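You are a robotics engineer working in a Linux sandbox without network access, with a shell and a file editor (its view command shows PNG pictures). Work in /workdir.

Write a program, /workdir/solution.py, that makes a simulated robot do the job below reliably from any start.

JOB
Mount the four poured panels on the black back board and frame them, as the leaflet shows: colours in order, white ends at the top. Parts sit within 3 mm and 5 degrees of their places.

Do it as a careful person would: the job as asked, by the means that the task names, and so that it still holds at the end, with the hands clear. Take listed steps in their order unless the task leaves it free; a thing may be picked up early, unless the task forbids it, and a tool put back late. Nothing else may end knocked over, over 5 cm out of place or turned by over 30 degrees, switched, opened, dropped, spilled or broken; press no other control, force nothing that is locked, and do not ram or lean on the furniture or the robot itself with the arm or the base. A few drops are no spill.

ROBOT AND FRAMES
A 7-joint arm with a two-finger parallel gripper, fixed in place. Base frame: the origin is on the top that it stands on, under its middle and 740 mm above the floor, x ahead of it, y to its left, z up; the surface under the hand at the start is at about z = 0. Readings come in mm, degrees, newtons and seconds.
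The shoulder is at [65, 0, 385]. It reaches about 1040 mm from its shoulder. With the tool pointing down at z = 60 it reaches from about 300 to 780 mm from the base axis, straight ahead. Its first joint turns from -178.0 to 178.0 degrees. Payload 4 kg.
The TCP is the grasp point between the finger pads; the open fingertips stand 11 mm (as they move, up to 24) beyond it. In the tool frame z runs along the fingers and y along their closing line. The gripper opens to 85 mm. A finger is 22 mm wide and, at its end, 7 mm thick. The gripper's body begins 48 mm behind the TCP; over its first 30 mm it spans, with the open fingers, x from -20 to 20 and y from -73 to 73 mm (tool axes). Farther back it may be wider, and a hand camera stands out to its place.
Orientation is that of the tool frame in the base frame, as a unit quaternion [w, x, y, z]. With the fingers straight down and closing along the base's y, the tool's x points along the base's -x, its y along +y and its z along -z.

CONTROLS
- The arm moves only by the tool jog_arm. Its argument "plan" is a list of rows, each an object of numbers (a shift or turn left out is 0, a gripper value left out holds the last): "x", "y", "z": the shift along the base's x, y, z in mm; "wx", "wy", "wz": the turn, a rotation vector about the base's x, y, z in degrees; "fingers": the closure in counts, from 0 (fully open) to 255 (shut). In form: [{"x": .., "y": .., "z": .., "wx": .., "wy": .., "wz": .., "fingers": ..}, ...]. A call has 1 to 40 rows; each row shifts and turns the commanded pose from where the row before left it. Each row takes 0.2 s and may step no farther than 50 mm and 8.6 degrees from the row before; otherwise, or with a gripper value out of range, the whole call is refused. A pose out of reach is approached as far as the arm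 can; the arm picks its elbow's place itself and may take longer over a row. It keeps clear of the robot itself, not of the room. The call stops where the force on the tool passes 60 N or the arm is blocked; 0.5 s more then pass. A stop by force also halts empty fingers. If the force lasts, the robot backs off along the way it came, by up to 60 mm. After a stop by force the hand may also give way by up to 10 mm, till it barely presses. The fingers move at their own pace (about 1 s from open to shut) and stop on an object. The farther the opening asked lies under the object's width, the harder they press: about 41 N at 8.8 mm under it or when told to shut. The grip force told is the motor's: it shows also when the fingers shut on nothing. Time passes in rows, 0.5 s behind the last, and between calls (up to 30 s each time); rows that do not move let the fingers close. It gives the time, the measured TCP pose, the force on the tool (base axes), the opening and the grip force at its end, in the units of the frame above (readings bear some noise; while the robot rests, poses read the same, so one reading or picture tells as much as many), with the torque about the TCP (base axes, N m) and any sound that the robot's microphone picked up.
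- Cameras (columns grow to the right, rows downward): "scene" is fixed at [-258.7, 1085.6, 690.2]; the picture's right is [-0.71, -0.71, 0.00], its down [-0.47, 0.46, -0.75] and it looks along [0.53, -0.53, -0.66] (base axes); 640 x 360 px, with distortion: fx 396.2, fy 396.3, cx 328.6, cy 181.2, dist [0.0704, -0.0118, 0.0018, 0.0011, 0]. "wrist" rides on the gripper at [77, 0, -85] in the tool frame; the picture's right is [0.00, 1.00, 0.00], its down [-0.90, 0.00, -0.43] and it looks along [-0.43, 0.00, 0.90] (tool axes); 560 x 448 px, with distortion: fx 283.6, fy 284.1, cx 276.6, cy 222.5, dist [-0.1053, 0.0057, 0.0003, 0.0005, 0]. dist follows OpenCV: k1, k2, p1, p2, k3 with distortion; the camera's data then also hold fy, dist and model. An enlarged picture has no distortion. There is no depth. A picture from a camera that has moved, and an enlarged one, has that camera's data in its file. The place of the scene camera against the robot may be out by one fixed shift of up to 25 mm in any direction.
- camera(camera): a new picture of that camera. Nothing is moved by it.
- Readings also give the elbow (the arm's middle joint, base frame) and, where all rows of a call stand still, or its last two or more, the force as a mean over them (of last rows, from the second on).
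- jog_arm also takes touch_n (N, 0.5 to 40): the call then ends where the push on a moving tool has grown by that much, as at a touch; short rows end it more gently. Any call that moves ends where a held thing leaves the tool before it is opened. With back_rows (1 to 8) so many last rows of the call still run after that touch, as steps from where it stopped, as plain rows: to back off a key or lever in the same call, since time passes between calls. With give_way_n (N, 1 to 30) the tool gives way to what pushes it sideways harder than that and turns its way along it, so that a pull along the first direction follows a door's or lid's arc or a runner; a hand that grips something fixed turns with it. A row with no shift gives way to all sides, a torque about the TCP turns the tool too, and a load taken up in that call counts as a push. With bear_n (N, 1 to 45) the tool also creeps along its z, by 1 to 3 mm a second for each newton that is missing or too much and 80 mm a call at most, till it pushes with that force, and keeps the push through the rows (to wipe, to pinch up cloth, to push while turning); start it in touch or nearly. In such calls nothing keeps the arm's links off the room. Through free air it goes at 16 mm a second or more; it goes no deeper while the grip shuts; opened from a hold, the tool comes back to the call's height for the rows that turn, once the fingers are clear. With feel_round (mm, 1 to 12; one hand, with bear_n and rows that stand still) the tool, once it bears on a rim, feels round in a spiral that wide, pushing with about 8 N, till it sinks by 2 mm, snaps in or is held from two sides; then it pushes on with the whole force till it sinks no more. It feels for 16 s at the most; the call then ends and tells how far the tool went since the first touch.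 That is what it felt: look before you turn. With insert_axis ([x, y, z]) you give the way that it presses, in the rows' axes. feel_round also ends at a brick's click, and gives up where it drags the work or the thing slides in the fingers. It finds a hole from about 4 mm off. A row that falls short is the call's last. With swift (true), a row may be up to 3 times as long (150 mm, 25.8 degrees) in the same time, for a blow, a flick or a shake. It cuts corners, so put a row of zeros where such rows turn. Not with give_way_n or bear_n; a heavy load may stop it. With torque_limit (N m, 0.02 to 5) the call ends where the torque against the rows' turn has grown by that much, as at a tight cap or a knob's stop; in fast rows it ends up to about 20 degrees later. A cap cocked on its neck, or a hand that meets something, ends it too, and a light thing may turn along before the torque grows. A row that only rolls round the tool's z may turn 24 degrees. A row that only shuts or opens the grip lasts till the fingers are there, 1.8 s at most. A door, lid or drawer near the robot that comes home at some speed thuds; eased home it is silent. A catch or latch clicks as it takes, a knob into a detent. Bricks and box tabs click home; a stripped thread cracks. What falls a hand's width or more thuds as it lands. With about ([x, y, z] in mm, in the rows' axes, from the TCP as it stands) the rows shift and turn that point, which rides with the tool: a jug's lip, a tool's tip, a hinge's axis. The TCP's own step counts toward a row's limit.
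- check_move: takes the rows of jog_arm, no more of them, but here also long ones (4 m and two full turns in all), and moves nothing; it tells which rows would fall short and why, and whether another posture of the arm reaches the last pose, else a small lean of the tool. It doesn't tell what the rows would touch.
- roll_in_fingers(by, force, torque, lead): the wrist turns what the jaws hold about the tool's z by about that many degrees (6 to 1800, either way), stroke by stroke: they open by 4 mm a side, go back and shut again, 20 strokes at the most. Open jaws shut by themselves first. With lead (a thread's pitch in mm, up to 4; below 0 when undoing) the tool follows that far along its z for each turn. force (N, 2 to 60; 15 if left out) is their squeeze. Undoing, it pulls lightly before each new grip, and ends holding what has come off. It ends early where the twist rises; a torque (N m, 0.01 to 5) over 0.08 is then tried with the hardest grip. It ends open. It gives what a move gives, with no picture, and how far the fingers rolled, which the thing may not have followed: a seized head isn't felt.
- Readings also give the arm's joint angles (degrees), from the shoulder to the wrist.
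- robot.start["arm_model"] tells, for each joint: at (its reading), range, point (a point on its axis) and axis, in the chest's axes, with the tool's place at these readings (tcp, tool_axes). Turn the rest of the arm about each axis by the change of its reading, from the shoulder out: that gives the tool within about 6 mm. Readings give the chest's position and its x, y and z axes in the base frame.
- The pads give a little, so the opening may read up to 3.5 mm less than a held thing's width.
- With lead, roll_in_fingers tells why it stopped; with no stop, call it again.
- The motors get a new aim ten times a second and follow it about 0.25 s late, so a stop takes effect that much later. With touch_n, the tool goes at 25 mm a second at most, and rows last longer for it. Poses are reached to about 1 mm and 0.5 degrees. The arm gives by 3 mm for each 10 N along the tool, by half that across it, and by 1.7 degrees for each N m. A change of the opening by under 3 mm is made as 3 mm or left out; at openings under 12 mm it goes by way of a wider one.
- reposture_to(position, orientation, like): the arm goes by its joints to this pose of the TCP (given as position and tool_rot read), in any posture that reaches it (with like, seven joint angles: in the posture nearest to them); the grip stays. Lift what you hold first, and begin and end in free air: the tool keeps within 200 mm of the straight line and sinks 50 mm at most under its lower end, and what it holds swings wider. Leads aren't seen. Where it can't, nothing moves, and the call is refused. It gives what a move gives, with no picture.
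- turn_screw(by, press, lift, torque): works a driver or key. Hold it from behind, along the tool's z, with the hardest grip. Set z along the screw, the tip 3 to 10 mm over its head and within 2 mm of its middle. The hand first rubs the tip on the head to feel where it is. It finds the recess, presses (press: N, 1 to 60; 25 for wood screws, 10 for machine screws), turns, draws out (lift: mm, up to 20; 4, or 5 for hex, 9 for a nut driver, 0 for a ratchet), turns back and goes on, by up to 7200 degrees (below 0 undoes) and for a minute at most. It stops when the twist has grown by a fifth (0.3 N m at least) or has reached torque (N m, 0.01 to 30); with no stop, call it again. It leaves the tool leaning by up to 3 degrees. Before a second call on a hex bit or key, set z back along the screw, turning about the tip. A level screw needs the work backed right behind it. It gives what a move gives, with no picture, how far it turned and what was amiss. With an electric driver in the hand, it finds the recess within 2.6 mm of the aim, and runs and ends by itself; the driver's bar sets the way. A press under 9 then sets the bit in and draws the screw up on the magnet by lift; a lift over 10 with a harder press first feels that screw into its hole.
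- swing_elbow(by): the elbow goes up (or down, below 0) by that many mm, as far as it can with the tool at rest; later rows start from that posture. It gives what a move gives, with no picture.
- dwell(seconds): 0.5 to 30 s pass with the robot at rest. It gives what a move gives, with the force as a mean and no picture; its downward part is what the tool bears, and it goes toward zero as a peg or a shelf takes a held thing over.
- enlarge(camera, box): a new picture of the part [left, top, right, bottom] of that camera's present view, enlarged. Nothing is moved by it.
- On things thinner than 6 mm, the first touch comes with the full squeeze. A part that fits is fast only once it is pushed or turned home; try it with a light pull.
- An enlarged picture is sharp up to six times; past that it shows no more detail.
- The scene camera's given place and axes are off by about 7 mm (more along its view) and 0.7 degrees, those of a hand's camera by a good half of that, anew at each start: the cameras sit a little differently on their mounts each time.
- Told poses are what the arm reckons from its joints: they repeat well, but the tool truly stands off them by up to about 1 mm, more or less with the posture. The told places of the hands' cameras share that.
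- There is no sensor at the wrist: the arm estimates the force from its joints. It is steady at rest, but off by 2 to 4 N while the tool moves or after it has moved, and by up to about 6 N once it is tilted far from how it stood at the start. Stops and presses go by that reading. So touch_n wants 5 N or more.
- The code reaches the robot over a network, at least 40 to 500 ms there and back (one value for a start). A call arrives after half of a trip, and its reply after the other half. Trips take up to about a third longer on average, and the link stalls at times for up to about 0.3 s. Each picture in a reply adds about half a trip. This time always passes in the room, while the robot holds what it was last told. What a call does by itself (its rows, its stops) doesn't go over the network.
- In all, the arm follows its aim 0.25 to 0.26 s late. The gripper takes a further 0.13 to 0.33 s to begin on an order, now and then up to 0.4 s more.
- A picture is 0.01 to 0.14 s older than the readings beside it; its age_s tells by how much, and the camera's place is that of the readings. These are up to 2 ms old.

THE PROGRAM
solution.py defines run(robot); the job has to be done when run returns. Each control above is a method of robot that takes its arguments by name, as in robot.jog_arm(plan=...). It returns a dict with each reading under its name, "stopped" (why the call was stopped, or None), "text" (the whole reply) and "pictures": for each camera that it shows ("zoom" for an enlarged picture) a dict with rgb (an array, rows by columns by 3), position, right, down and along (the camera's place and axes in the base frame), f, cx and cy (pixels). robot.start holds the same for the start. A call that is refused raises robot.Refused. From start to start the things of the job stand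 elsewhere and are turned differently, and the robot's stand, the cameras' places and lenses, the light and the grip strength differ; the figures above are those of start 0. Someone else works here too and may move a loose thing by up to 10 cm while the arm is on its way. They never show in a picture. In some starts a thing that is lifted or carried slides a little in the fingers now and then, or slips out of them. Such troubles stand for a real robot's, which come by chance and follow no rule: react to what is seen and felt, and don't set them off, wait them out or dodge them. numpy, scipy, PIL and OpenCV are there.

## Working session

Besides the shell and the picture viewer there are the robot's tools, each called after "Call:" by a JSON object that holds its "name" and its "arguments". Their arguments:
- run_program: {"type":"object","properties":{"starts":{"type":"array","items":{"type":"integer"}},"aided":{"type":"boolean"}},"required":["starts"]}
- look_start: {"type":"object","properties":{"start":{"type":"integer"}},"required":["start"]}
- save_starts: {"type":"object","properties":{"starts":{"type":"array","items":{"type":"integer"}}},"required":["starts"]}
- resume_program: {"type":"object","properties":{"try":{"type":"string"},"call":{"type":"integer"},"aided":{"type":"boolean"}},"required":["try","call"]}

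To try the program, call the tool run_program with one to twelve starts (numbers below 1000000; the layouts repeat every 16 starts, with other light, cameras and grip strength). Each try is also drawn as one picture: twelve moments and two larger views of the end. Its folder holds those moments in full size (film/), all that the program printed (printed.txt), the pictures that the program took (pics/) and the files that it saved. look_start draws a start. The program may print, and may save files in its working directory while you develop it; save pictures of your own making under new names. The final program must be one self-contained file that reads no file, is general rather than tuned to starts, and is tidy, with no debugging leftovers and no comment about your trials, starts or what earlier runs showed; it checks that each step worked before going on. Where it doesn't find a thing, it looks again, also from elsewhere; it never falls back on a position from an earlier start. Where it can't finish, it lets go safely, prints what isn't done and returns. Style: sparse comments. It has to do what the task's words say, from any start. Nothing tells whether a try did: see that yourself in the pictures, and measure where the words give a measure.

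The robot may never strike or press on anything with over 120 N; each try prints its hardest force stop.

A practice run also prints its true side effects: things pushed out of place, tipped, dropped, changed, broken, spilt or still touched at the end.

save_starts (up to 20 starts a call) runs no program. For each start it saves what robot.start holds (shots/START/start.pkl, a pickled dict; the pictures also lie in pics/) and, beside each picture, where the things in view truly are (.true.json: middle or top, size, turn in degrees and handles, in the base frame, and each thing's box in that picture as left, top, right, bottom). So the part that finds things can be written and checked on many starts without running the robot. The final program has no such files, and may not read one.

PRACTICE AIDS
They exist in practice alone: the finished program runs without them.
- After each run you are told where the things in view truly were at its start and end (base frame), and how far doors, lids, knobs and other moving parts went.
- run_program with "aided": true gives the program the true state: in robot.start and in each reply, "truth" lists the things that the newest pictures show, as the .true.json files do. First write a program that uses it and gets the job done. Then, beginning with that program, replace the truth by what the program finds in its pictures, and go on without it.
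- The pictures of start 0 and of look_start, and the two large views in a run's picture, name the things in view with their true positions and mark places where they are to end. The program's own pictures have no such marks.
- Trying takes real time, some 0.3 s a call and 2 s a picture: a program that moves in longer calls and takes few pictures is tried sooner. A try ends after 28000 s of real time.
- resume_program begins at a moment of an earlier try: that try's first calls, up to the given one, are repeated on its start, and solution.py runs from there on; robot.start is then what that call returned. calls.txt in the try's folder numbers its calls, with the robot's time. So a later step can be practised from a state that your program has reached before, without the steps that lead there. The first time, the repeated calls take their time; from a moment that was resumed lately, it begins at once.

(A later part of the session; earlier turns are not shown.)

```bash
cd /workdir; cat r.py | sed -n 520,880p
```

```text
            self.why = flip, along, pitch, roll, skew, gap  #DEV
            yield cost + .35 * abs(along - offsets[0]) + 3 * (gap - gaps[0]), hold, opening

    def plan_grasp(self, part, slot):
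        """A grasp from which the part can be mounted or righted, else one good enough to bring it nearer."""
        kind, T = part
        if kind in COLOURS and quarter_turns(T) == 2:
            raise Trouble('a panel lies face down')
        for purpose, least_slack in (('turn over' if quarter_turns(T) else 'mount', 0), ('bring nearer', -10)):
            options = []
            for cost, hold, opening in self.grasps(part, purpose):
                tool = T @ hold
                slack = self.arm.slack(tool)
                if slack < least_slack:
                    continue
                wound = abs(self.arm.roll(tool))
                if purpose == 'mount':
                    placed = self.board @ slot.pose @ hold
                    wound = max(wound, abs(self.arm.roll(placed)))
                    mitre_edge_on = kind not in COLOURS and abs(abs(apply(hold, CAMERA)[0]) - size(kind)[0] / 2) < 13
                    cost += 3 * max(0, 5 - self.margin(placed)) + 15 * mitre_edge_on
                elif purpose == 'turn over':
                    try:
                        cost += self.tipping_spot(Part(kind, inv(hold)), T)[0]
                    except Trouble:
                        continue
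                cost += 2 * max(0, 3 - slack) + .05 * wound + max(0, wound - 135)
                cost += 30 * sum(norm(difference(tool, failed)) < 10 for failed in self.failed_grasps)
                options.append((cost, hold, opening))
                whys[id(hold)] = self.why  #DEV
            for cost, hold, widest in sorted(options, key=first):
                for opening in (widest, widest - 7):
                    tool = T @ hold
                    if self.margin(tool) > -12 and self.clearance(apply(tool, hand_skin(round(opening)))) > 1.5:
                        log('grasp', purpose, whys[id(hold)], 'opening', opening, 'cost %.0f slack %.0f roll %.0f margin %.0f' % (cost, self.arm.slack(tool), self.arm.roll(tool), self.margin(tool)))  #DEV
                        return Grasp(hold, opening, purpose)
        raise Trouble('no grasp reaches the part')

    def pick(self, part, earlier, grasp):
        """Take up a part that was found in earlier views, checking on the way down that it has not been moved."""
        def look_again(T):
            views = [self.view()] + earlier * (not lies_flat(T))
            T, evidence = fit(solid_model(SOLIDS[kind], self.bodies()), T, views, leeway_of(T, lies_flat(T)), FINE)
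            log('hover', untwist(inv(part.pose) @ T), 'share %.2f' % end_to_end(evidence))  #DEV
            if end_to_end(evidence) < (.52 if grasp.purpose == 'mount' else .38):
                raise Trouble('the part has been moved')
            return T

        kind, T = part
        closing = (T @ grasp.hold)[:3, 1]
        up = np.array([0, 0, 1.]) - closing[2] * closing
        self.travel(shifted(T @ grasp.hold, 85 * up))
        self.arm.open_to(grasp.opening)
        T = look_again(T)
        self.arm.glide(shifted(T @ grasp.hold, 25 * up))
        T = look_again(T)
        goal = T @ grasp.hold
        self.arm.glide(goal, 5., touch_n=8)
        short = max(0, self.arm.tool[2, 3] - goal[2, 3])
        if short > 5:
            raise Trouble('the fingers met something')
        if norm(difference(self.arm.tool, goal)) > 2:
            self.arm.glide(shifted(goal, (0, 0, 2 * short)), 3.)
        log('at grasp', untwist(inv(goal) @ self.arm.tool))  #DEV
        T = look_again(T)
        self.arm.open_to(0)
        width = section(kind, T)[0]
        if not width - 4 < self.arm.width < (grasp.opening - 3 if grasp.purpose == 'bring nearer' else width + 2.5):
            self.arm.open_to(grasp.opening)
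            raise Trouble('the fingers did not close on the part')
        self.held, self.sighted = Part(kind, squared(inv(self.arm.tool) @ T, width)), None
        self.arm.lift(max(15, self.carrying_height() - corners(kind, T)[:, 2].min()), 10.)
        self.check_hold(self.view())

    def check_hold(self, view):
        """Measure how the part sits in the fingers, in which it may have slid; tell whether it was seen."""
        def attempt(guess, leeway, spreads=FINE):
            T, evidence = fit(solid_model(SOLIDS[kind]), guess, [view], rolled(leeway, pad_axis(grip) - 1), spreads)
            return end_to_end(evidence), T

        kind, grip = self.held
        before = self.in_hand().pose if self.sighted is None else view.pose @ self.sighted
        best = attempt(before, (2, 1.5, .4, .1, .1, 1))
        sunk, T = attempt(shifted(before, (0, 0, -6)), (.5, 1, 1, .1, .3, 1))
        how = 'steady %.2f sunk %.2f' % (best[0], sunk)  #DEV
        if self.sighted is not None:
            kept = attempt(before, [.02] * 6, [.3])[0]
            how += ' kept %.2f' % kept  #DEV
            best = max(best, (kept + .08, before), key=first)
            sunk += .13 * (kept < sunk - .2)
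        best = max(best, (sunk - .1, T), key=first)
        pads = self.arm.tool @ pose(z=finger_reach(self.arm.width) - 6)
        for x, z, pitch in grid([0, -8, 8, -16, 16, -26, 26, -38, 38], [0, 5], [0, -5, 5, -12, 12]):
            if best[0] < .66:
                guess = pads @ pose(z=z, pitch=pitch) @ inv(pads) @ before @ pose(x)
                value, T = attempt(guess, (6, 1.5, 3, .1, 4, 1.5))
                best = max(best, (value - .14, T), key=first)
        log('hold %.2f' % best[0], how, 'SLID' * int(abs(untwist(inv(before) @ best[1])).max() > 1.7), untwist(inv(before) @ best[1]))  #DEV
        if best[0] > .5:
            self.held, self.sighted = Part(kind, inv(self.arm.tool) @ best[1]), inv(view.pose) @ best[1]
        view.blockers.append((SOLIDS[kind], self.in_hand().pose))
        return best[0] > .5

    # ------------------------------------------------------------ putting down

    def free_spot(self, load, options, hand_is_free):
        """The cheapest of these (cost, pose) places that has room for a held part and for the hand."""
        def total(option):
            tool = option[1] @ inv(load.pose)
            bend = self.arm.bend(tool)
            return option[0] + max(0, 25 - bend, bend - 95) + max(0, abs(self.arm.roll(tool)) - 115)

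        others = self.bodies() + [(BOARD, self.board)]
        for cost, T in sorted(options, key=total):
            tool, skin = T @ inv(load.pose), apply(T, SOLIDS[load.kind].skin)
            if (self.margin(tool, load) > 0 and all(solid.distance(U, skin).min() > 22 for solid, U in others)
                    and hand_is_free(tool)):
                log('spot cost %.0f' % total((cost, T)), T[:3, 3], heading(T), 'bend %.0f roll %.0f' % (self.arm.bend(tool), self.arm.roll(tool)), 'wrist', self.arm.wrist(tool) + self.arm.shoulder)  #DEV
                return total((cost, T)), T
        raise Trouble('there is no free spot for the part')

    def carry_over(self, T):
        height = self.carrying_height() + 3 - corners(self.held.kind, T)[:, 2].min()
        self.travel(self.arm.drawn_in(shifted(T, (0, 0, height)) @ inv(self.held.pose), FAR + 5))

    def set_down(self):
        """Lay the held part on a free spot of a tray where the upright hand reaches it."""
        def hand_is_free(tool):
            return self.clearance(apply(tool, hand_skin(round(self.arm.width + 14)))) > 0

        kind, now = self.in_hand()
        lying = pose(z=TRAY_TOP + section(kind, now)[1] / 2, roll=90 * quarter_turns(now))
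        options = []
        for tray in self.trays:
            for x, y, yaw in grid(range(-140, 141, 20), range(-100, 101, 20), range(0, 360, 15)):
                on_tray = pose(x, y, 0, yaw) @ lying
                overhang = (abs(corners(kind, on_tray)[:, :2]) - [150, 110]).max()
                if overhang < (0 if kind in COLOURS else 25):
                    T = tray @ on_tray
                    cost = .05 * norm(T[:3, 3] - now[:3, 3]) + .1 * abs(wrap(heading(T) - heading(now)))
                    cost += .3 * max(0, overhang) + max(0, 25 - self.arm.slack(tool_pose(T[:3, 3] + [0, 0, 16], 0)))
                    options.append((cost, T))
        self.carry_over(self.free_spot(self.held, options, hand_is_free)[1])
        self.check_hold(self.view())
        self.lower()

    def tipping_spot(self, load, now):
        """Where to set a part down rolled, with the fingers beyond a tray's edge, so that it falls on its next face."""
        def hand_is_free(tool):
            skin = apply(tool, hand_skin(round(width + 4)))
            swept = np.vstack([skin + back * way_out(tool) for back in (0, 20, 40)])
            swept[:, 2] = swept[:, 2].clip(min=5)  # it skims the table in any case
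            return abs(self.arm.roll(tool)) < 135 and self.room(tool) > 15 and self.clearance(swept) > 4

        kind, turns, gripped = load.kind, quarter_turns(now), inv(load.pose)[0, 3]
        width, height = section(kind, now)
        angle = max(55, np.degrees(np.arctan2(width, height)) + 11)
        leaning = pose(yaw=0 if gripped > 0 else 180, roll=90 * turns + (-angle if turns == 1 else angle))
        leaning = pose(-abs(gripped), 0, TRAY_TOP - corners(kind, leaning)[:, 2].min()) @ leaning
        bearings = [self.arm.bearing(T[:3, 3]) for T in self.trays + [self.board]]
        options = []
        for tray, side in itertools.product(self.trays, range(0, 360, 90)):
            depth, breadth = (120, 160) if side % 180 else (160, 120)
            for beyond, along, skew in grid([12, 20], range(-breadth, breadth + 1, 20), range(-72, 73, 12)):
                on_tray = pose(yaw=side) @ pose(depth + beyond, along, 0, skew) @ leaning
                T = tray @ on_tray
                # The arm stays between the trays: nothing is known of the room beyond them.
                bearing = self.arm.bearing(self.arm.wrist(T @ inv(load.pose)) + self.arm.shoulder)
                if min(bearings) < bearing < max(bearings) and (abs(on_tray[:2, 3]) < [144, 104]).all():
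                    options.append((.03 * norm(T[:3, 3] - now[:3, 3]) + .2 * abs(skew), T))
        return self.free_spot(load, options, hand_is_free)

    def turn_over(self):
        now = self.in_hand().pose
        _, T = self.tipping_spot(self.held, now)
        self.carry_over(level(T) @ pose(roll=90 * quarter_turns(now)))
        self.carry_over(T)
        self.check_hold(self.view())
        self.arm.lift(TRAY_TOP + 6 - corners(*self.in_hand())[:, 2].min(), 10.)
        self.arm.glide(shifted(self.arm.tool, (0, 0, TRAY_TOP - 1 - corners(*self.in_hand())[:, 2].min())), 1.5, touch_n=6)
        self.let_go(self.arm.width + 4, 40 * way_out(self.arm.tool))  # the upper fingertip draws it over

    def lower(self):
        """Lower the held part until it rests on something, and let go."""
        kind, T = self.in_hand()
        free = self.clearance(apply(T, SOLIDS[kind].skin))
        if free > 8:
            self.arm.lift(6 - free, 10.)
        self.arm.glide(shifted(self.arm.tool, (0, 0, -corners(*self.in_hand())[:, 2].min() - 3)), 2., touch_n=6)
        self.let_go(self.arm.width + 14)

    def let_go(self, opening, retreat=None):
        part, self.held = self.in_hand(), None
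        self.loose.append(part)
        self.last_seen = part.pose[:3, 3]
        self.arm.open_to(opening)
        if retreat is not None:
            self.arm.glide(shifted(self.arm.tool, retreat), 4.)
        self.rise(110)

    def free_hand(self):
        """Put down whatever the hand still holds, and get clear."""
        for put_down in (self.set_down, self.lower):
            if self.held:
                with suppress(Trouble):
                    self.arm.open_to(0)
                    if self.arm.width > 8:
                        self.arm.lift(max(0, self.carrying_height() - corners(*self.in_hand())[:, 2].min()), 8.)
                        put_down()
        if self.held:
            self.let_go(self.arm.width + 14)
        self.rise(110)
        if self.arm.width < 80:
            self.arm.open_to(85)

    # ------------------------------------------------------------ mounting

    def sight(self):
        """Measure the held part and the board in one picture."""
        view = self.view()
        if not self.check_hold(view):
            raise Trouble('the part has shifted in the fingers')
        return self.fit_board(view)

    def line_up(self, slot, dx, dy):
        """Bring the holes just over their pegs."""
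        for _ in range(5):
            goal = self.sight() @ slot.pose @ pose(dx, dy, HOVER)
            miss = holes(slot.kind, goal) - holes(*self.in_hand())
            log('miss', miss.ravel())  #DEV
            if norm(miss[:, :2]).max() < .5 and abs(miss[:, 2]).max() < 1.3:
                return
            self.arm.glide(goal @ inv(self.held.pose), 8.)

    def height_over(self, slot):
        return (inv(self.board @ slot.pose) @ self.in_hand().pose)[2, 3]

    def mount_part(self, slot):
        def over(out, up):
            return self.board @ slot.pose @ pose(0, out, up) @ inv(self.held.pose)

        self.travel(over(0 if slot.kind in COLOURS else 22, self.carrying_height() - BOARD_THICK))
        self.sight()
        out = 2 if slot.kind == 'short' else 0  # past the mitres of the long rails
        self.arm.glide(over(out, self.height_over(slot)))
        self.arm.glide(over(out, HOVER), 5., touch_n=8)
        for dx, dy in ((0, 0), (0, 0), (1.2, 0), (-1.2, 0), (0, 1), (0, -1), (2.3, 0), (-2.3, 0)):
            self.line_up(slot, dx, dy)
            for force in (6, 9):
                if self.height_over(slot) > 3:
                    self.arm.glide(shifted(self.arm.tool, (0, 0, -self.height_over(slot) - 4)), 1.5, touch_n=force)
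                    log('push', force, 'height %.1f' % self.height_over(slot))  #DEV
            if self.height_over(slot) < PEG_LENGTH - 1.5:
                break
            self.arm.lift(HOVER + 1 - self.height_over(slot), 4.)
        else:
            raise Trouble('the part does not go onto its pegs')
        self.held = None
        self.mounted.append(slot)
        self.arm.open_to(self.arm.width + 6)
        self.free_hand()

    def inspect(self, slots):
        """Look at mounted parts from two sides; those that do not sit on their pegs count as loose again."""
        middle = np.mean([slot.pose[:3, 3] for slot in slots], 0)
        views, boards = [], []
        for side in (-1, 1):
            point = apply(self.board, middle * .6 + side * np.array([45, 45, 0]))
            views.append(self.look_at(point, 270 if len(slots) == 1 else 320))
            boards.append(self.fit_board(views[-1]))
        for view, seen in zip(views, boards):
            view.set_mount(inv(view.told) @ self.board @ inv(seen) @ view.pose)
        for slot in slots:
            rest = [part for part in self.mounted if part is not slot]
            place = self.board @ slot.pose
            model = solid_model(SOLIDS[slot.kind], [(SOLIDS[kind], self.board @ T) for kind, T in rest])
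            tilt = np.degrees(PEG_LENGTH / 2 / HOLE_X[slot.kind])
            fits = [fit(model, place @ pose(z=z, pitch=pitch), views, (3, 3, 3, 1, 2, 2), FINE)
                    for z, pitch in ((0, 0), (PEG_LENGTH / 2, tilt), (PEG_LENGTH / 2, -tilt), (PEG_LENGTH, 0))]
            T, evidence = max(fits, key=lambda f: share(f[1]) + .04 * (f is fits[0]))
            log('inspect', slot.kind, untwist(inv(place) @ T), 'error %.1f' % norm(holes(slot.kind, T) - holes(slot.kind, place)).max(), [share(e) for _, e in fits], 'colour %.2f' % colour_share(slot.kind, T, views))  #DEV
            if share(evidence) < .5 or not seated(slot.kind, T, place):
                self.mounted = rest
                self.loose.append(Part(slot.kind, T))

    # ------------------------------------------------------------ the whole

    def is_mounted(self, slot):
        return any(part is slot for part in self.mounted)

    def fetch(self, slot):
        """Take a part of the slot's kind one step on: nearer, upright or onto its pegs."""
        part, views = self.find(slot.kind)
        if seated(slot.kind, part.pose, self.board @ slot.pose):
            self.mounted.append(slot)
            return
        self.watch_leaflet(self.view('scene'))
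        try:
            grasp = self.plan_grasp(part, slot)
            self.failed_grasps.append(part.pose @ grasp.hold)
            self.pick(part, views, grasp)
        finally:
            if not self.held:
                self.loose.append(part)
        self.failed_grasps.pop()
        if grasp.purpose == 'mount':
            self.mount_part(slot)
        elif grasp.purpose == 'turn over':
            self.turn_over()
        else:
            self.set_down()

    def keep_trying(self, step, tries):
        """Repeat a step until it tells that it has worked."""
        reason = 'a part does not stay on its pegs'
        for _ in range(tries):
            try:
                self.free_hand()
                if self.board_lost:
                    self.find_board_again()
                if step():
                    return
            except (Trouble, self.robot.Refused) as trouble:
                log('TROUBLE', trouble)  #DEV
                reason = trouble
        raise Trouble(reason)

    def fill(self, slot):
        if not self.is_mounted(slot):
            self.fetch(slot)
        if self.is_mounted(slot):
            self.inspect([slot])
        return self.is_mounted(slot)

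    def work(self):
        self.keep_trying(lambda: self.get_bearings() or True, 2)
        for tray in sorted(self.trays, key=lambda T: self.arm.bearing(T[:3, 3])):
            self.keep_trying(lambda: self.survey(tray[:3, 3]) or True, 2)
        for _ in range(3):
            for slot in SLOTS:
                if not self.is_mounted(slot):
                    log('=====', slot.kind)  #DEV
                    self.keep_trying(lambda: self.fill(slot), 12)
            self.keep_trying(lambda: self.inspect(SLOTS) or True, 3)
            if len(self.mounted) == len(SLOTS):
                return


def run(robot):
    job = Job(robot)
    try:
        job.work()
    except Trouble as trouble:
        print('Stopped:', trouble)
    with suppress(Trouble, robot.Refused):
        job.free_hand()
        job.rise(200)
    undone = [slot.kind + (' panel' if slot.kind in COLOURS else ' rail') for slot in SLOTS if not job.is_mounted(slot)]
    print('Not mounted: ' + ', '.join(undone) if undone else 'All four panels are mounted and framed.')
whys = {}  #DEV
```

```bash
cd /workdir; cat v.py | sed -n 1,400p
```

```text
"""Mount four poured panels on a pegged back board and frame them with four mitred rails.

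Lengths are in mm and angles in degrees. Poses are 4 x 4 matrices in the base frame.
"""
import itertools
from collections import namedtuple
from contextlib import suppress
from functools import lru_cache

import cv2
import numpy as np
from scipy.optimize import least_squares
from scipy.spatial import ConvexHull
from scipy.spatial.transform import Rotation


# ---------------------------------------------------------------- geometry

def pose(x=0., y=0., z=0., yaw=0., pitch=0., roll=0.):
    T = np.eye(4)
    T[:3, :3] = Rotation.from_euler('ZYX', [yaw, pitch, roll], degrees=True).as_matrix()
    T[:3, 3] = x, y, z
    return T


def twist(v):
    T = np.eye(4)
    T[:3, :3] = Rotation.from_rotvec(v[3:], degrees=True).as_matrix()
    T[:3, 3] = v[:3]
    return T


def untwist(T):
    return np.r_[T[:3, 3], Rotation.from_matrix(T[:3, :3]).as_rotvec(degrees=True)]


def inv(T):
    return np.linalg.inv(T)


def apply(T, points):
    return np.asarray(points, float) @ T[:3, :3].T + T[:3, 3]


def shifted(T, d):
    return pose(*d) @ T


def heading(T):
    return np.degrees(np.arctan2(T[1, 0], T[0, 0]))


def slope(T):
    return np.degrees(np.arccos(np.clip(T[2, 2], -1, 1)))


def level(T):
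    return pose(*T[:2, 3], 0, heading(T))


def wrap(angle):
    return (angle + 180) % 360 - 180


def norm(v):
    return np.linalg.norm(v, axis=-1)


def ramp(x, low, high):
    return np.clip((x - low) / (high - low), 0, 1)


def first(pair):
    return pair[0]


def grid(*axes):
    return np.array(list(itertools.product(*axes)), float)


class Solid:
    """A convex body, with its edges cut into short segments."""

    def __init__(self, corners, step=11.):
        self.corners = np.asarray(corners, float)
        planes = ConvexHull(self.corners).equations
        self.planes = planes[np.unique(planes.round(5) + 0., axis=0, return_index=True)[1]]
        on = abs(self.corners @ self.planes[:, :3].T + self.planes[:, 3]) < 1e-3
        mid, half, faces = [], [], []
        for i, j in itertools.combinations(range(len(on)), 2):
            shared = np.nonzero(on[i] & on[j])[0]
            if len(shared) == 2:
                a, d = self.corners[i], self.corners[j] - self.corners[i]
                count = max(2, round(norm(d) / step))
                margin = min(1.5 / norm(d), .2)
                cuts = np.linspace(margin, 1 - margin, count + 1)
                for t0, t1 in zip(cuts, cuts[1:]):
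                    mid.append(a + d * (t0 + t1) / 2)
                    half.append(d * (t1 - t0) / 2)
                    faces.append(shared)
        self.mid, self.half, self.faces = np.array(mid), np.array(half), np.array(faces)
        self.skin = np.vstack([self.corners, self.mid])

    def distance(self, T, points):
        """Lower bound of the points' distance from the body; below zero inside it."""
        return (apply(inv(T), points) @ self.planes[:, :3].T + self.planes[:, 3]).max(-1)

    def hides(self, T, eye, points, margin=1.):
        back = inv(T)
        eye = apply(back, eye)
        gap = eye @ self.planes[:, :3].T + self.planes[:, 3] - margin
        rate = (apply(back, points) - eye) @ self.planes[:, :3].T
        t = -gap / np.where(abs(rate) < 1e-9, 1e-9, rate)
        enter = np.where(rate < 0, t, 0).max(-1)
        return enter < np.where(rate < 0, 1, t).min(-1).clip(max=1)

    def edges(self, T, eye, outline_only=False):
        """Middles, half lengths and weights of the edge segments that face the eye."""
        ray = apply(inv(T), eye) - self.mid
        facing = np.einsum('nfk,nk->nf', self.planes[self.faces, :3], ray / norm(ray)[:, None])
        outline = (facing.max(1) > 0) & (facing.min(1) <= 0)
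        crease = (facing.min(1) > 0) & (not outline_only)
        keep = outline | crease
        weight = np.where(abs(facing).min(1) < .07, .3, 1.) * np.where(facing.max(1) < .12, .3, 1.)
        return self.mid[keep], self.half[keep], weight[keep]


def block(x, y, z):
    return Solid(grid([-x / 2, x / 2], [-y / 2, y / 2], [-z / 2, z / 2]))


def mitred(length):
    """A rail; its long, outer face is at +y."""
    return Solid([[sx * (length / 2 - cut), y, z] for sx in (-1, 1)
                  for cut, y in ((0, 7.9), (15.8, -7.9)) for z in (-11, 11)])


# ---------------------------------------------------------------- the kit, as the leaflet shows it

BOARD_THICK, PEG_TOP, PEG_RADIUS, TRAY_TOP = 11., 20., 3., 9.
BOARD = Solid(grid([-135, 135], [-95, 95], [0, BOARD_THICK]))
TRAY = Solid(grid([-160, 160], [-120, 120], [0, TRAY_TOP]), step=25.)
PEG = Solid(grid([-PEG_RADIUS, PEG_RADIUS], [-PEG_RADIUS, PEG_RADIUS], [BOARD_THICK, PEG_TOP]))
PEGS = np.vstack([grid([-x, x], [-y, y], [0]) for x, y in ((28, 40), (84, 40), (90, 87), (127, 50))])
PANEL = block(129.5, 41.5, 16)  # its white end is at +x
COLOURS = ('teal', 'purple', 'pink', 'gold')
SOLIDS = {**dict.fromkeys(COLOURS, PANEL), 'long': mitred(267.8), 'short': mitred(187.8)}
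HOLE_X = {**dict.fromkeys(COLOURS, 40.), 'long': 90., 'short': 50.}
# The leaflet leans back from its front edge and faces +x.
LEAFLET = Solid([[x, y, z] for x, z in ((0, 0), (-134, 265), (-136, 265), (-193, 0)) for y in (-210, 210)], step=30.)


def size(kind):
    return np.ptp(SOLIDS[kind].corners, axis=0)


# ---------------------------------------------------------------- the hand

CAMERA = np.array([77., 0., -85.])
CAMERA_BODY = Solid(grid([55, 95], [-48, 48], [-110, -75]))
# Balls (x, y, z, radius) around the hand, its camera and the wrist.
HAND_BALLS = np.array([[0, 30, 0, 26], [0, -30, 0, 26], [0, 42, -58, 34], [0, -42, -58, 34], [0, 0, -115, 50],
                       [77, 22, -100, 33], [77, -22, -100, 33], [0, 0, -185, 72], [0, 0, -250, 55], [0, 0, -310, 62]])


def finger_reach(width):
    """How far the fingertips stand beyond the TCP at this opening."""
    return np.sqrt(57 ** 2 - (width / 2 - 5.5) ** 2) - 32.4


@lru_cache(maxsize=None)
def hand_solids(width):
    tip, w = finger_reach(width), width / 2
    sections = ([(11, w, tip), (11, w + 7.5, tip), (11, w, tip - 17), (11, w + 7.5, tip - 17)],
                [(11, w, tip - 17), (11, w + 13, tip - 17), (11, w, tip - 38), (14, w + 22, tip - 38)],
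                [(19, w + 1, tip - 41), (14, w + 32, tip - 47), (19, 7, -78), (14, 68, -68), (14, 68, -90)])
    solids = [Solid([[sx * x, side * y, z] for x, y, z in section for sx in (-1, 1)], step=6.)
              for section in sections for side in (-1, 1)]
    return solids + [Solid(grid([-20, 20], [-25, 25], [-50, -70])), Solid(grid([-36, 36], [-42, 42], [-70, -150]))]


def hand_skin(width):
    return np.vstack([solid.skin for solid in (*hand_solids(width), CAMERA_BODY)])


# ---------------------------------------------------------------- pictures

class View:
    """A picture and its camera. `mount` corrects the told camera pose, `grey` the colour cast."""

    def __init__(self, picture, mount=np.eye(4), grey=(0., 0.), blockers=()):
        axes = np.array([picture['right'], picture['down'], picture['along']], float).T
        self.told = np.eye(4)
        self.told[:3, :3] = Rotation.from_matrix(axes).as_matrix()
        self.told[:3, 3] = picture['position']
        self.set_mount(mount)
        self.focal = np.array([picture['f'], picture.get('fy', picture['f'])], float)
        self.centre = np.array([picture['cx'], picture['cy']], float)
        self.dist = np.asarray(picture.get('dist', np.zeros(5)), float)
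        self.rgb = cv2.GaussianBlur(np.asarray(picture['rgb'], np.float32), (0, 0), .6)
        self.extent = np.array(self.rgb.shape[1::-1])
        self.grey, self.blockers = grey, list(blockers)

    def set_mount(self, mount):
        self.pose = self.told @ mount
        self.eye = self.pose[:3, 3]

    def project(self, points):
        c = (points - self.eye) @ self.pose[:3, :3]
        depth = np.maximum(c[..., 2], 1.)
        x, y = c[..., 0] / depth, c[..., 1] / depth
        k1, k2, p1, p2, k3 = self.dist
        r2 = np.minimum(x * x + y * y, 2.5)
        gain = 1 + r2 * (k1 + r2 * (k2 + r2 * k3))
        return np.stack([x * gain + 2 * p1 * x * y + p2 * (r2 + 2 * x * x),
                         y * gain + 2 * p2 * x * y + p1 * (r2 + 2 * y * y)], -1) * self.focal + self.centre

    def sees(self, points, bodies=(), border=3):
        u = self.project(points)
        seen = ((u > border) & (u < self.extent - 1 - border)).all(-1)
        for solid, T in [*self.blockers, *bodies]:
            if seen.any():
                seen[seen] = ~solid.hides(T, self.eye, points[seen])
        return seen

    def pixels(self, u):
        flat = u.reshape(len(u), -1, 2).astype(np.float32)
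        rgb = cv2.remap(self.rgb, flat, None, cv2.INTER_LINEAR, borderMode=cv2.BORDER_REPLICATE)
        return rgb.reshape(*u.shape[:-1], 3)

    def tones(self, points):
        """Log brightness, log red over green and log green over blue at these points."""
        r, g, b = np.moveaxis(np.log(self.pixels(self.project(points)) + 8), -1, 0)
        return g, r - g - self.grey[0], g - b - self.grey[1]

    def box(self, points, margin=8):
        u = self.project(points)
        low = np.clip(u.min(0) - margin, 0, self.extent - 40)
        high = np.clip(u.max(0) + margin, low + 40, self.extent)
        return [int(v) for v in (*low, *high)]


def likeness(kind, a, b):
    """How much the two colour ratios look like this material, from 0 to 1."""
    if kind == 'teal':
        return ramp(-a, .08, .2) * ramp(-a - abs(b), 0, .05)
    if kind == 'purple':
        return ramp(-b, .06, .18) * ramp(-.9 * b - a, 0, .04) * ramp(a, -.1, -.04)
    if kind == 'pink':
        return ramp(a, .06, .18) * ramp(a + .9 * b, 0, .04) * ramp(-b - .15 * a, -.04, .01)
    if kind == 'gold':
        return ramp(b - np.maximum(2 * a, .32), 0, .15) * ramp(a, 0, .06)
    if kind == 'white':
        return ramp(np.hypot(a, .6 * (b - .04)), .11, .06)
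    if kind == 'tray':
        return ramp(a, .05, .09) * ramp(a, .24, .19) * ramp(b, .11, .17) * ramp(b, .5, .4)
    return ramp(a, .17, .24) * ramp(b - .6 * a, 0, .06) * ramp(2.3 * a - b, 0, .1)


# ---------------------------------------------------------------- rough search on a level plane

def scan(view, centre, radius, z, layers, score, angles, cell=2.5, count=3):
    """Best (score, pose) of a pattern of boxes, slid and turned over the plane at height z."""
    n = int(radius / cell)
    steps = np.arange(-n, n + 1) * cell
    xs, ys = np.meshgrid(steps, steps)
    points = np.dstack([xs + centre[0], ys + centre[1], np.full_like(xs, z)])
    few = points[::3, ::3]
    seen = cv2.resize(view.sees(few).astype(np.float32), xs.shape) > .5
    maps = np.dstack([m * seen for m in layers(*view.tones(points))] + [seen]).astype(np.float32)
    pad = int(190 / cell)
    found = []
    for angle in angles:
        turn = cv2.getRotationMatrix2D((n, n), float(angle), 1.)
        turn[:, 2] += pad
        sums = cv2.integral(cv2.warpAffine(maps, turn, (2 * (n + pad) + 1,) * 2), sdepth=cv2.CV_32F)

        def mean(layer, x0, x1, y0, y1):
            i0, i1, j0, j1 = (pad + int(np.floor(v / cell + 1)) for v in (x0, x1, y0, y1))
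            part = lambda j, i: sums[j:j + 2 * n + 1, i:i + 2 * n + 1, layer]
            return (part(j1, i1) - part(j0, i1) - part(j1, i0) + part(j0, i0)) / ((i1 - i0) * (j1 - j0))

        values = score(mean).astype(np.float32)
        for _ in range(count):
            _, best, _, at = cv2.minMaxLoc(values)
            found.append((best, pose(*centre[:2], z, angle) @ pose(steps[at[0]], steps[at[1]])))
            cv2.circle(values, at, int(25 / cell), -9., -1)
    found.sort(key=first, reverse=True)
    distinct = []
    for value, T in found:
        if len(distinct) < count and all(norm(T[:2, 3] - U[:2, 3]) > 28 for _, U in distinct):
            distinct.append((value, T))
    return distinct


def rim(mean, layer, x, y, depth):
    return [mean(layer, x, x + depth, -y, y), mean(layer, -x - depth, -x, -y, y),
            mean(layer, -x, x, y, y + depth), mean(layer, -x, x, -y - depth, -y)]


def spot_board(view, centre, radius, cell=4.):
    def score(mean):
        inside = np.max([mean(0, x, x + 120, y, y + 80) for x in (-120, 0) for y in (-80, 0)], 0)
        around = np.sort([(light + 1e-3) / (seen + 1e-3) for light, seen in
                          zip(rim(mean, 0, 142, 102, 14), rim(mean, -1, 142, 102, 14))], 0)
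        whole = mean(-1, -125, 125, -85, 85) > .97
        return whole * (around[:3].mean(0) - inside - 2 * mean(1, -120, 120, -80, 80))

    layers = lambda light, a, b: [light - 3, ramp(np.hypot(a, b), .2, .4)]
    found = scan(view, centre, radius, BOARD_THICK, layers, score, range(0, 180, 4), cell, count=6)
    return [shifted(T, (0, 0, -BOARD_THICK)) for value, T in found if value > .2]


def spot_trays(view, centre, radius, cell=5.):
    def score(mean):
        return mean(0, -155, 155, -115, 115) - np.mean(rim(mean, 0, 165, 125, 20), 0)

    layers = lambda light, a, b: [np.maximum(likeness('tray', a, b), likeness('long', a, b))]
    found = scan(view, centre, radius, TRAY_TOP, layers, score, range(0, 180, 3), cell, count=12)
    trays = []
    for value, T in found:
        if value > .45 and all(norm(T[:2, 3] - U[:2, 3]) > 220 for U in trays):
            trays.append(shifted(T, (0, 0, -TRAY_TOP)))
    return trays[:2]


def spot_leaflet(view, board, known=None):
    """Score and pose of the likeliest white sheet near the board, and the best score close to the known pose."""
    def sheet(across, up):
        return np.array([[-135 * u / 297, a, 265 * u / 297] for a in across for u in up])

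    wide, high = np.linspace(-190, 190, 9), np.linspace(20, 277, 7)
    inner = np.vstack([sheet(wide, [5, 292]), sheet([-205, 205], high)])
    outer = np.vstack([sheet(wide, [-7, 304]), sheet([-217, 217], high)])
    drawing = sheet(np.linspace(85, 175, 8), np.linspace(35, 65, 3))

    def best(candidates):
        turn = np.exp(1j * np.radians(candidates[:, 2:]))

        def tones(points):
            flat = candidates[:, :1] + 1j * candidates[:, 1:2] + turn * (points[:, 0] + 1j * points[:, 1])
            return view.tones(np.dstack([flat.real, flat.imag, 0 * flat.real + points[:, 2]]))

        light, a, b = tones(inner)
        value = np.clip(light - tones(outer)[0], -.2, .25).mean(1) - .3 * ramp(np.hypot(a, b), .15, .3).mean(1)
        value += .1 * ramp(np.hypot(*tones(drawing)[1:]), .15, .4).mean(1)
        return value.max(), candidates[value.argmax()]

    steps = np.arange(-500, 501, 10)
    places = grid(steps, steps)
    found = []
    for yaw in range(0, 360, 4):
        behind, aside = (places @ pose(yaw=yaw + 180)[:2, :2]).T
        near = places[(behind > 60) & (behind < 420) & (abs(aside) < 320)] + board[:2, 3]
        facing = (view.eye[:2] - near.mean(0)) @ pose(yaw=yaw)[:2, 0] > 0
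        if facing and (known is None or abs(wrap(yaw - heading(known))) < 45):
            found.append(best(np.c_[near, np.full(len(near), yaw)]))
    fine = grid(range(-12, 13, 3), range(-12, 13, 3), range(-4, 5))
    value, (x, y, yaw) = max((best(at + fine) for _, at in sorted(found, key=first)[-6:]), key=first)
    return value, pose(x, y, 0, yaw), 0. if known is None else best(np.r_[known[:2, 3], heading(known)] + fine)[0]


def spot_parts(view, kind, centre, radius, z=19., cell=2.5, count=3):
    """Level guesses at parts of this kind, as (score, pose)."""
    half = size(kind)[0] / 2

    def panel(mean):
        paint = mean(0, -65, 20, -20, 20)
        beside = mean(0, -65, 20, 27, 37) + mean(0, -65, 20, -37, -27) + mean(0, -80, -70, -20, 20)
        return (paint - .4 * beside) * (.7 + .3 * mean(1, 35, 62, -17, 17))

    def rail(mean):
        thirds = np.linspace(14 - half, half - 14, 4)
        inside = np.array([mean(0, x0, x1, -7, 7) for x0, x1 in zip(thirds, thirds[1:])])
        beside = mean(0, -half, half, 13, 22) + mean(0, -half, half, -22, -13)
        beyond = mean(0, half + 2, half + 24, -6, 6) + mean(0, -half - 24, -half - 2, -6, 6)
        return .7 * inside.mean(0) + .3 * inside.min(0) - .3 * beside - .35 * beyond

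    layers = lambda light, a, b: [likeness(kind, a, b), likeness('white', a, b)]
    if kind in COLOURS:
        found = scan(view, centre, radius, z, layers, panel, range(0, 360, 6), cell, count)
    else:
        found = scan(view, centre, radius, z, layers, rail, np.arange(0, 180, 2.5), cell, count)
    return [f for f in found if f[0] > (.1 if kind in COLOURS else .3)]


# ---------------------------------------------------------------- fitting models to edges

OPPONENT = np.array([[1 / 3, 1 / 3, 1 / 3], [1.6, -1.6, 0], [0, 1., -1.]], np.float32)
FINE = (2., 1., .5, .3, .2)  # how far an edge may lie off the model, round by round


def edge_peaks(view, mid, half, reach, peaks=4):
    """The strongest edges across each segment: their offsets in mm and their strengths."""
    along = view.project(mid[:, None] + half[:, None] * np.linspace(-1, 1, 9)[:, None])
    at = along[:, 4]
    tangent = along[:, -1] - along[:, 0]
    normal = tangent[:, ::-1] * [1, -1] / (norm(tangent)[:, None] + 1e-9)
    gradient = np.einsum('nkj,nj->nk', view.project(mid[:, None] + .1 * np.eye(3)) - at[:, None], normal) / .1
    scale = norm(gradient) + 1e-9
```

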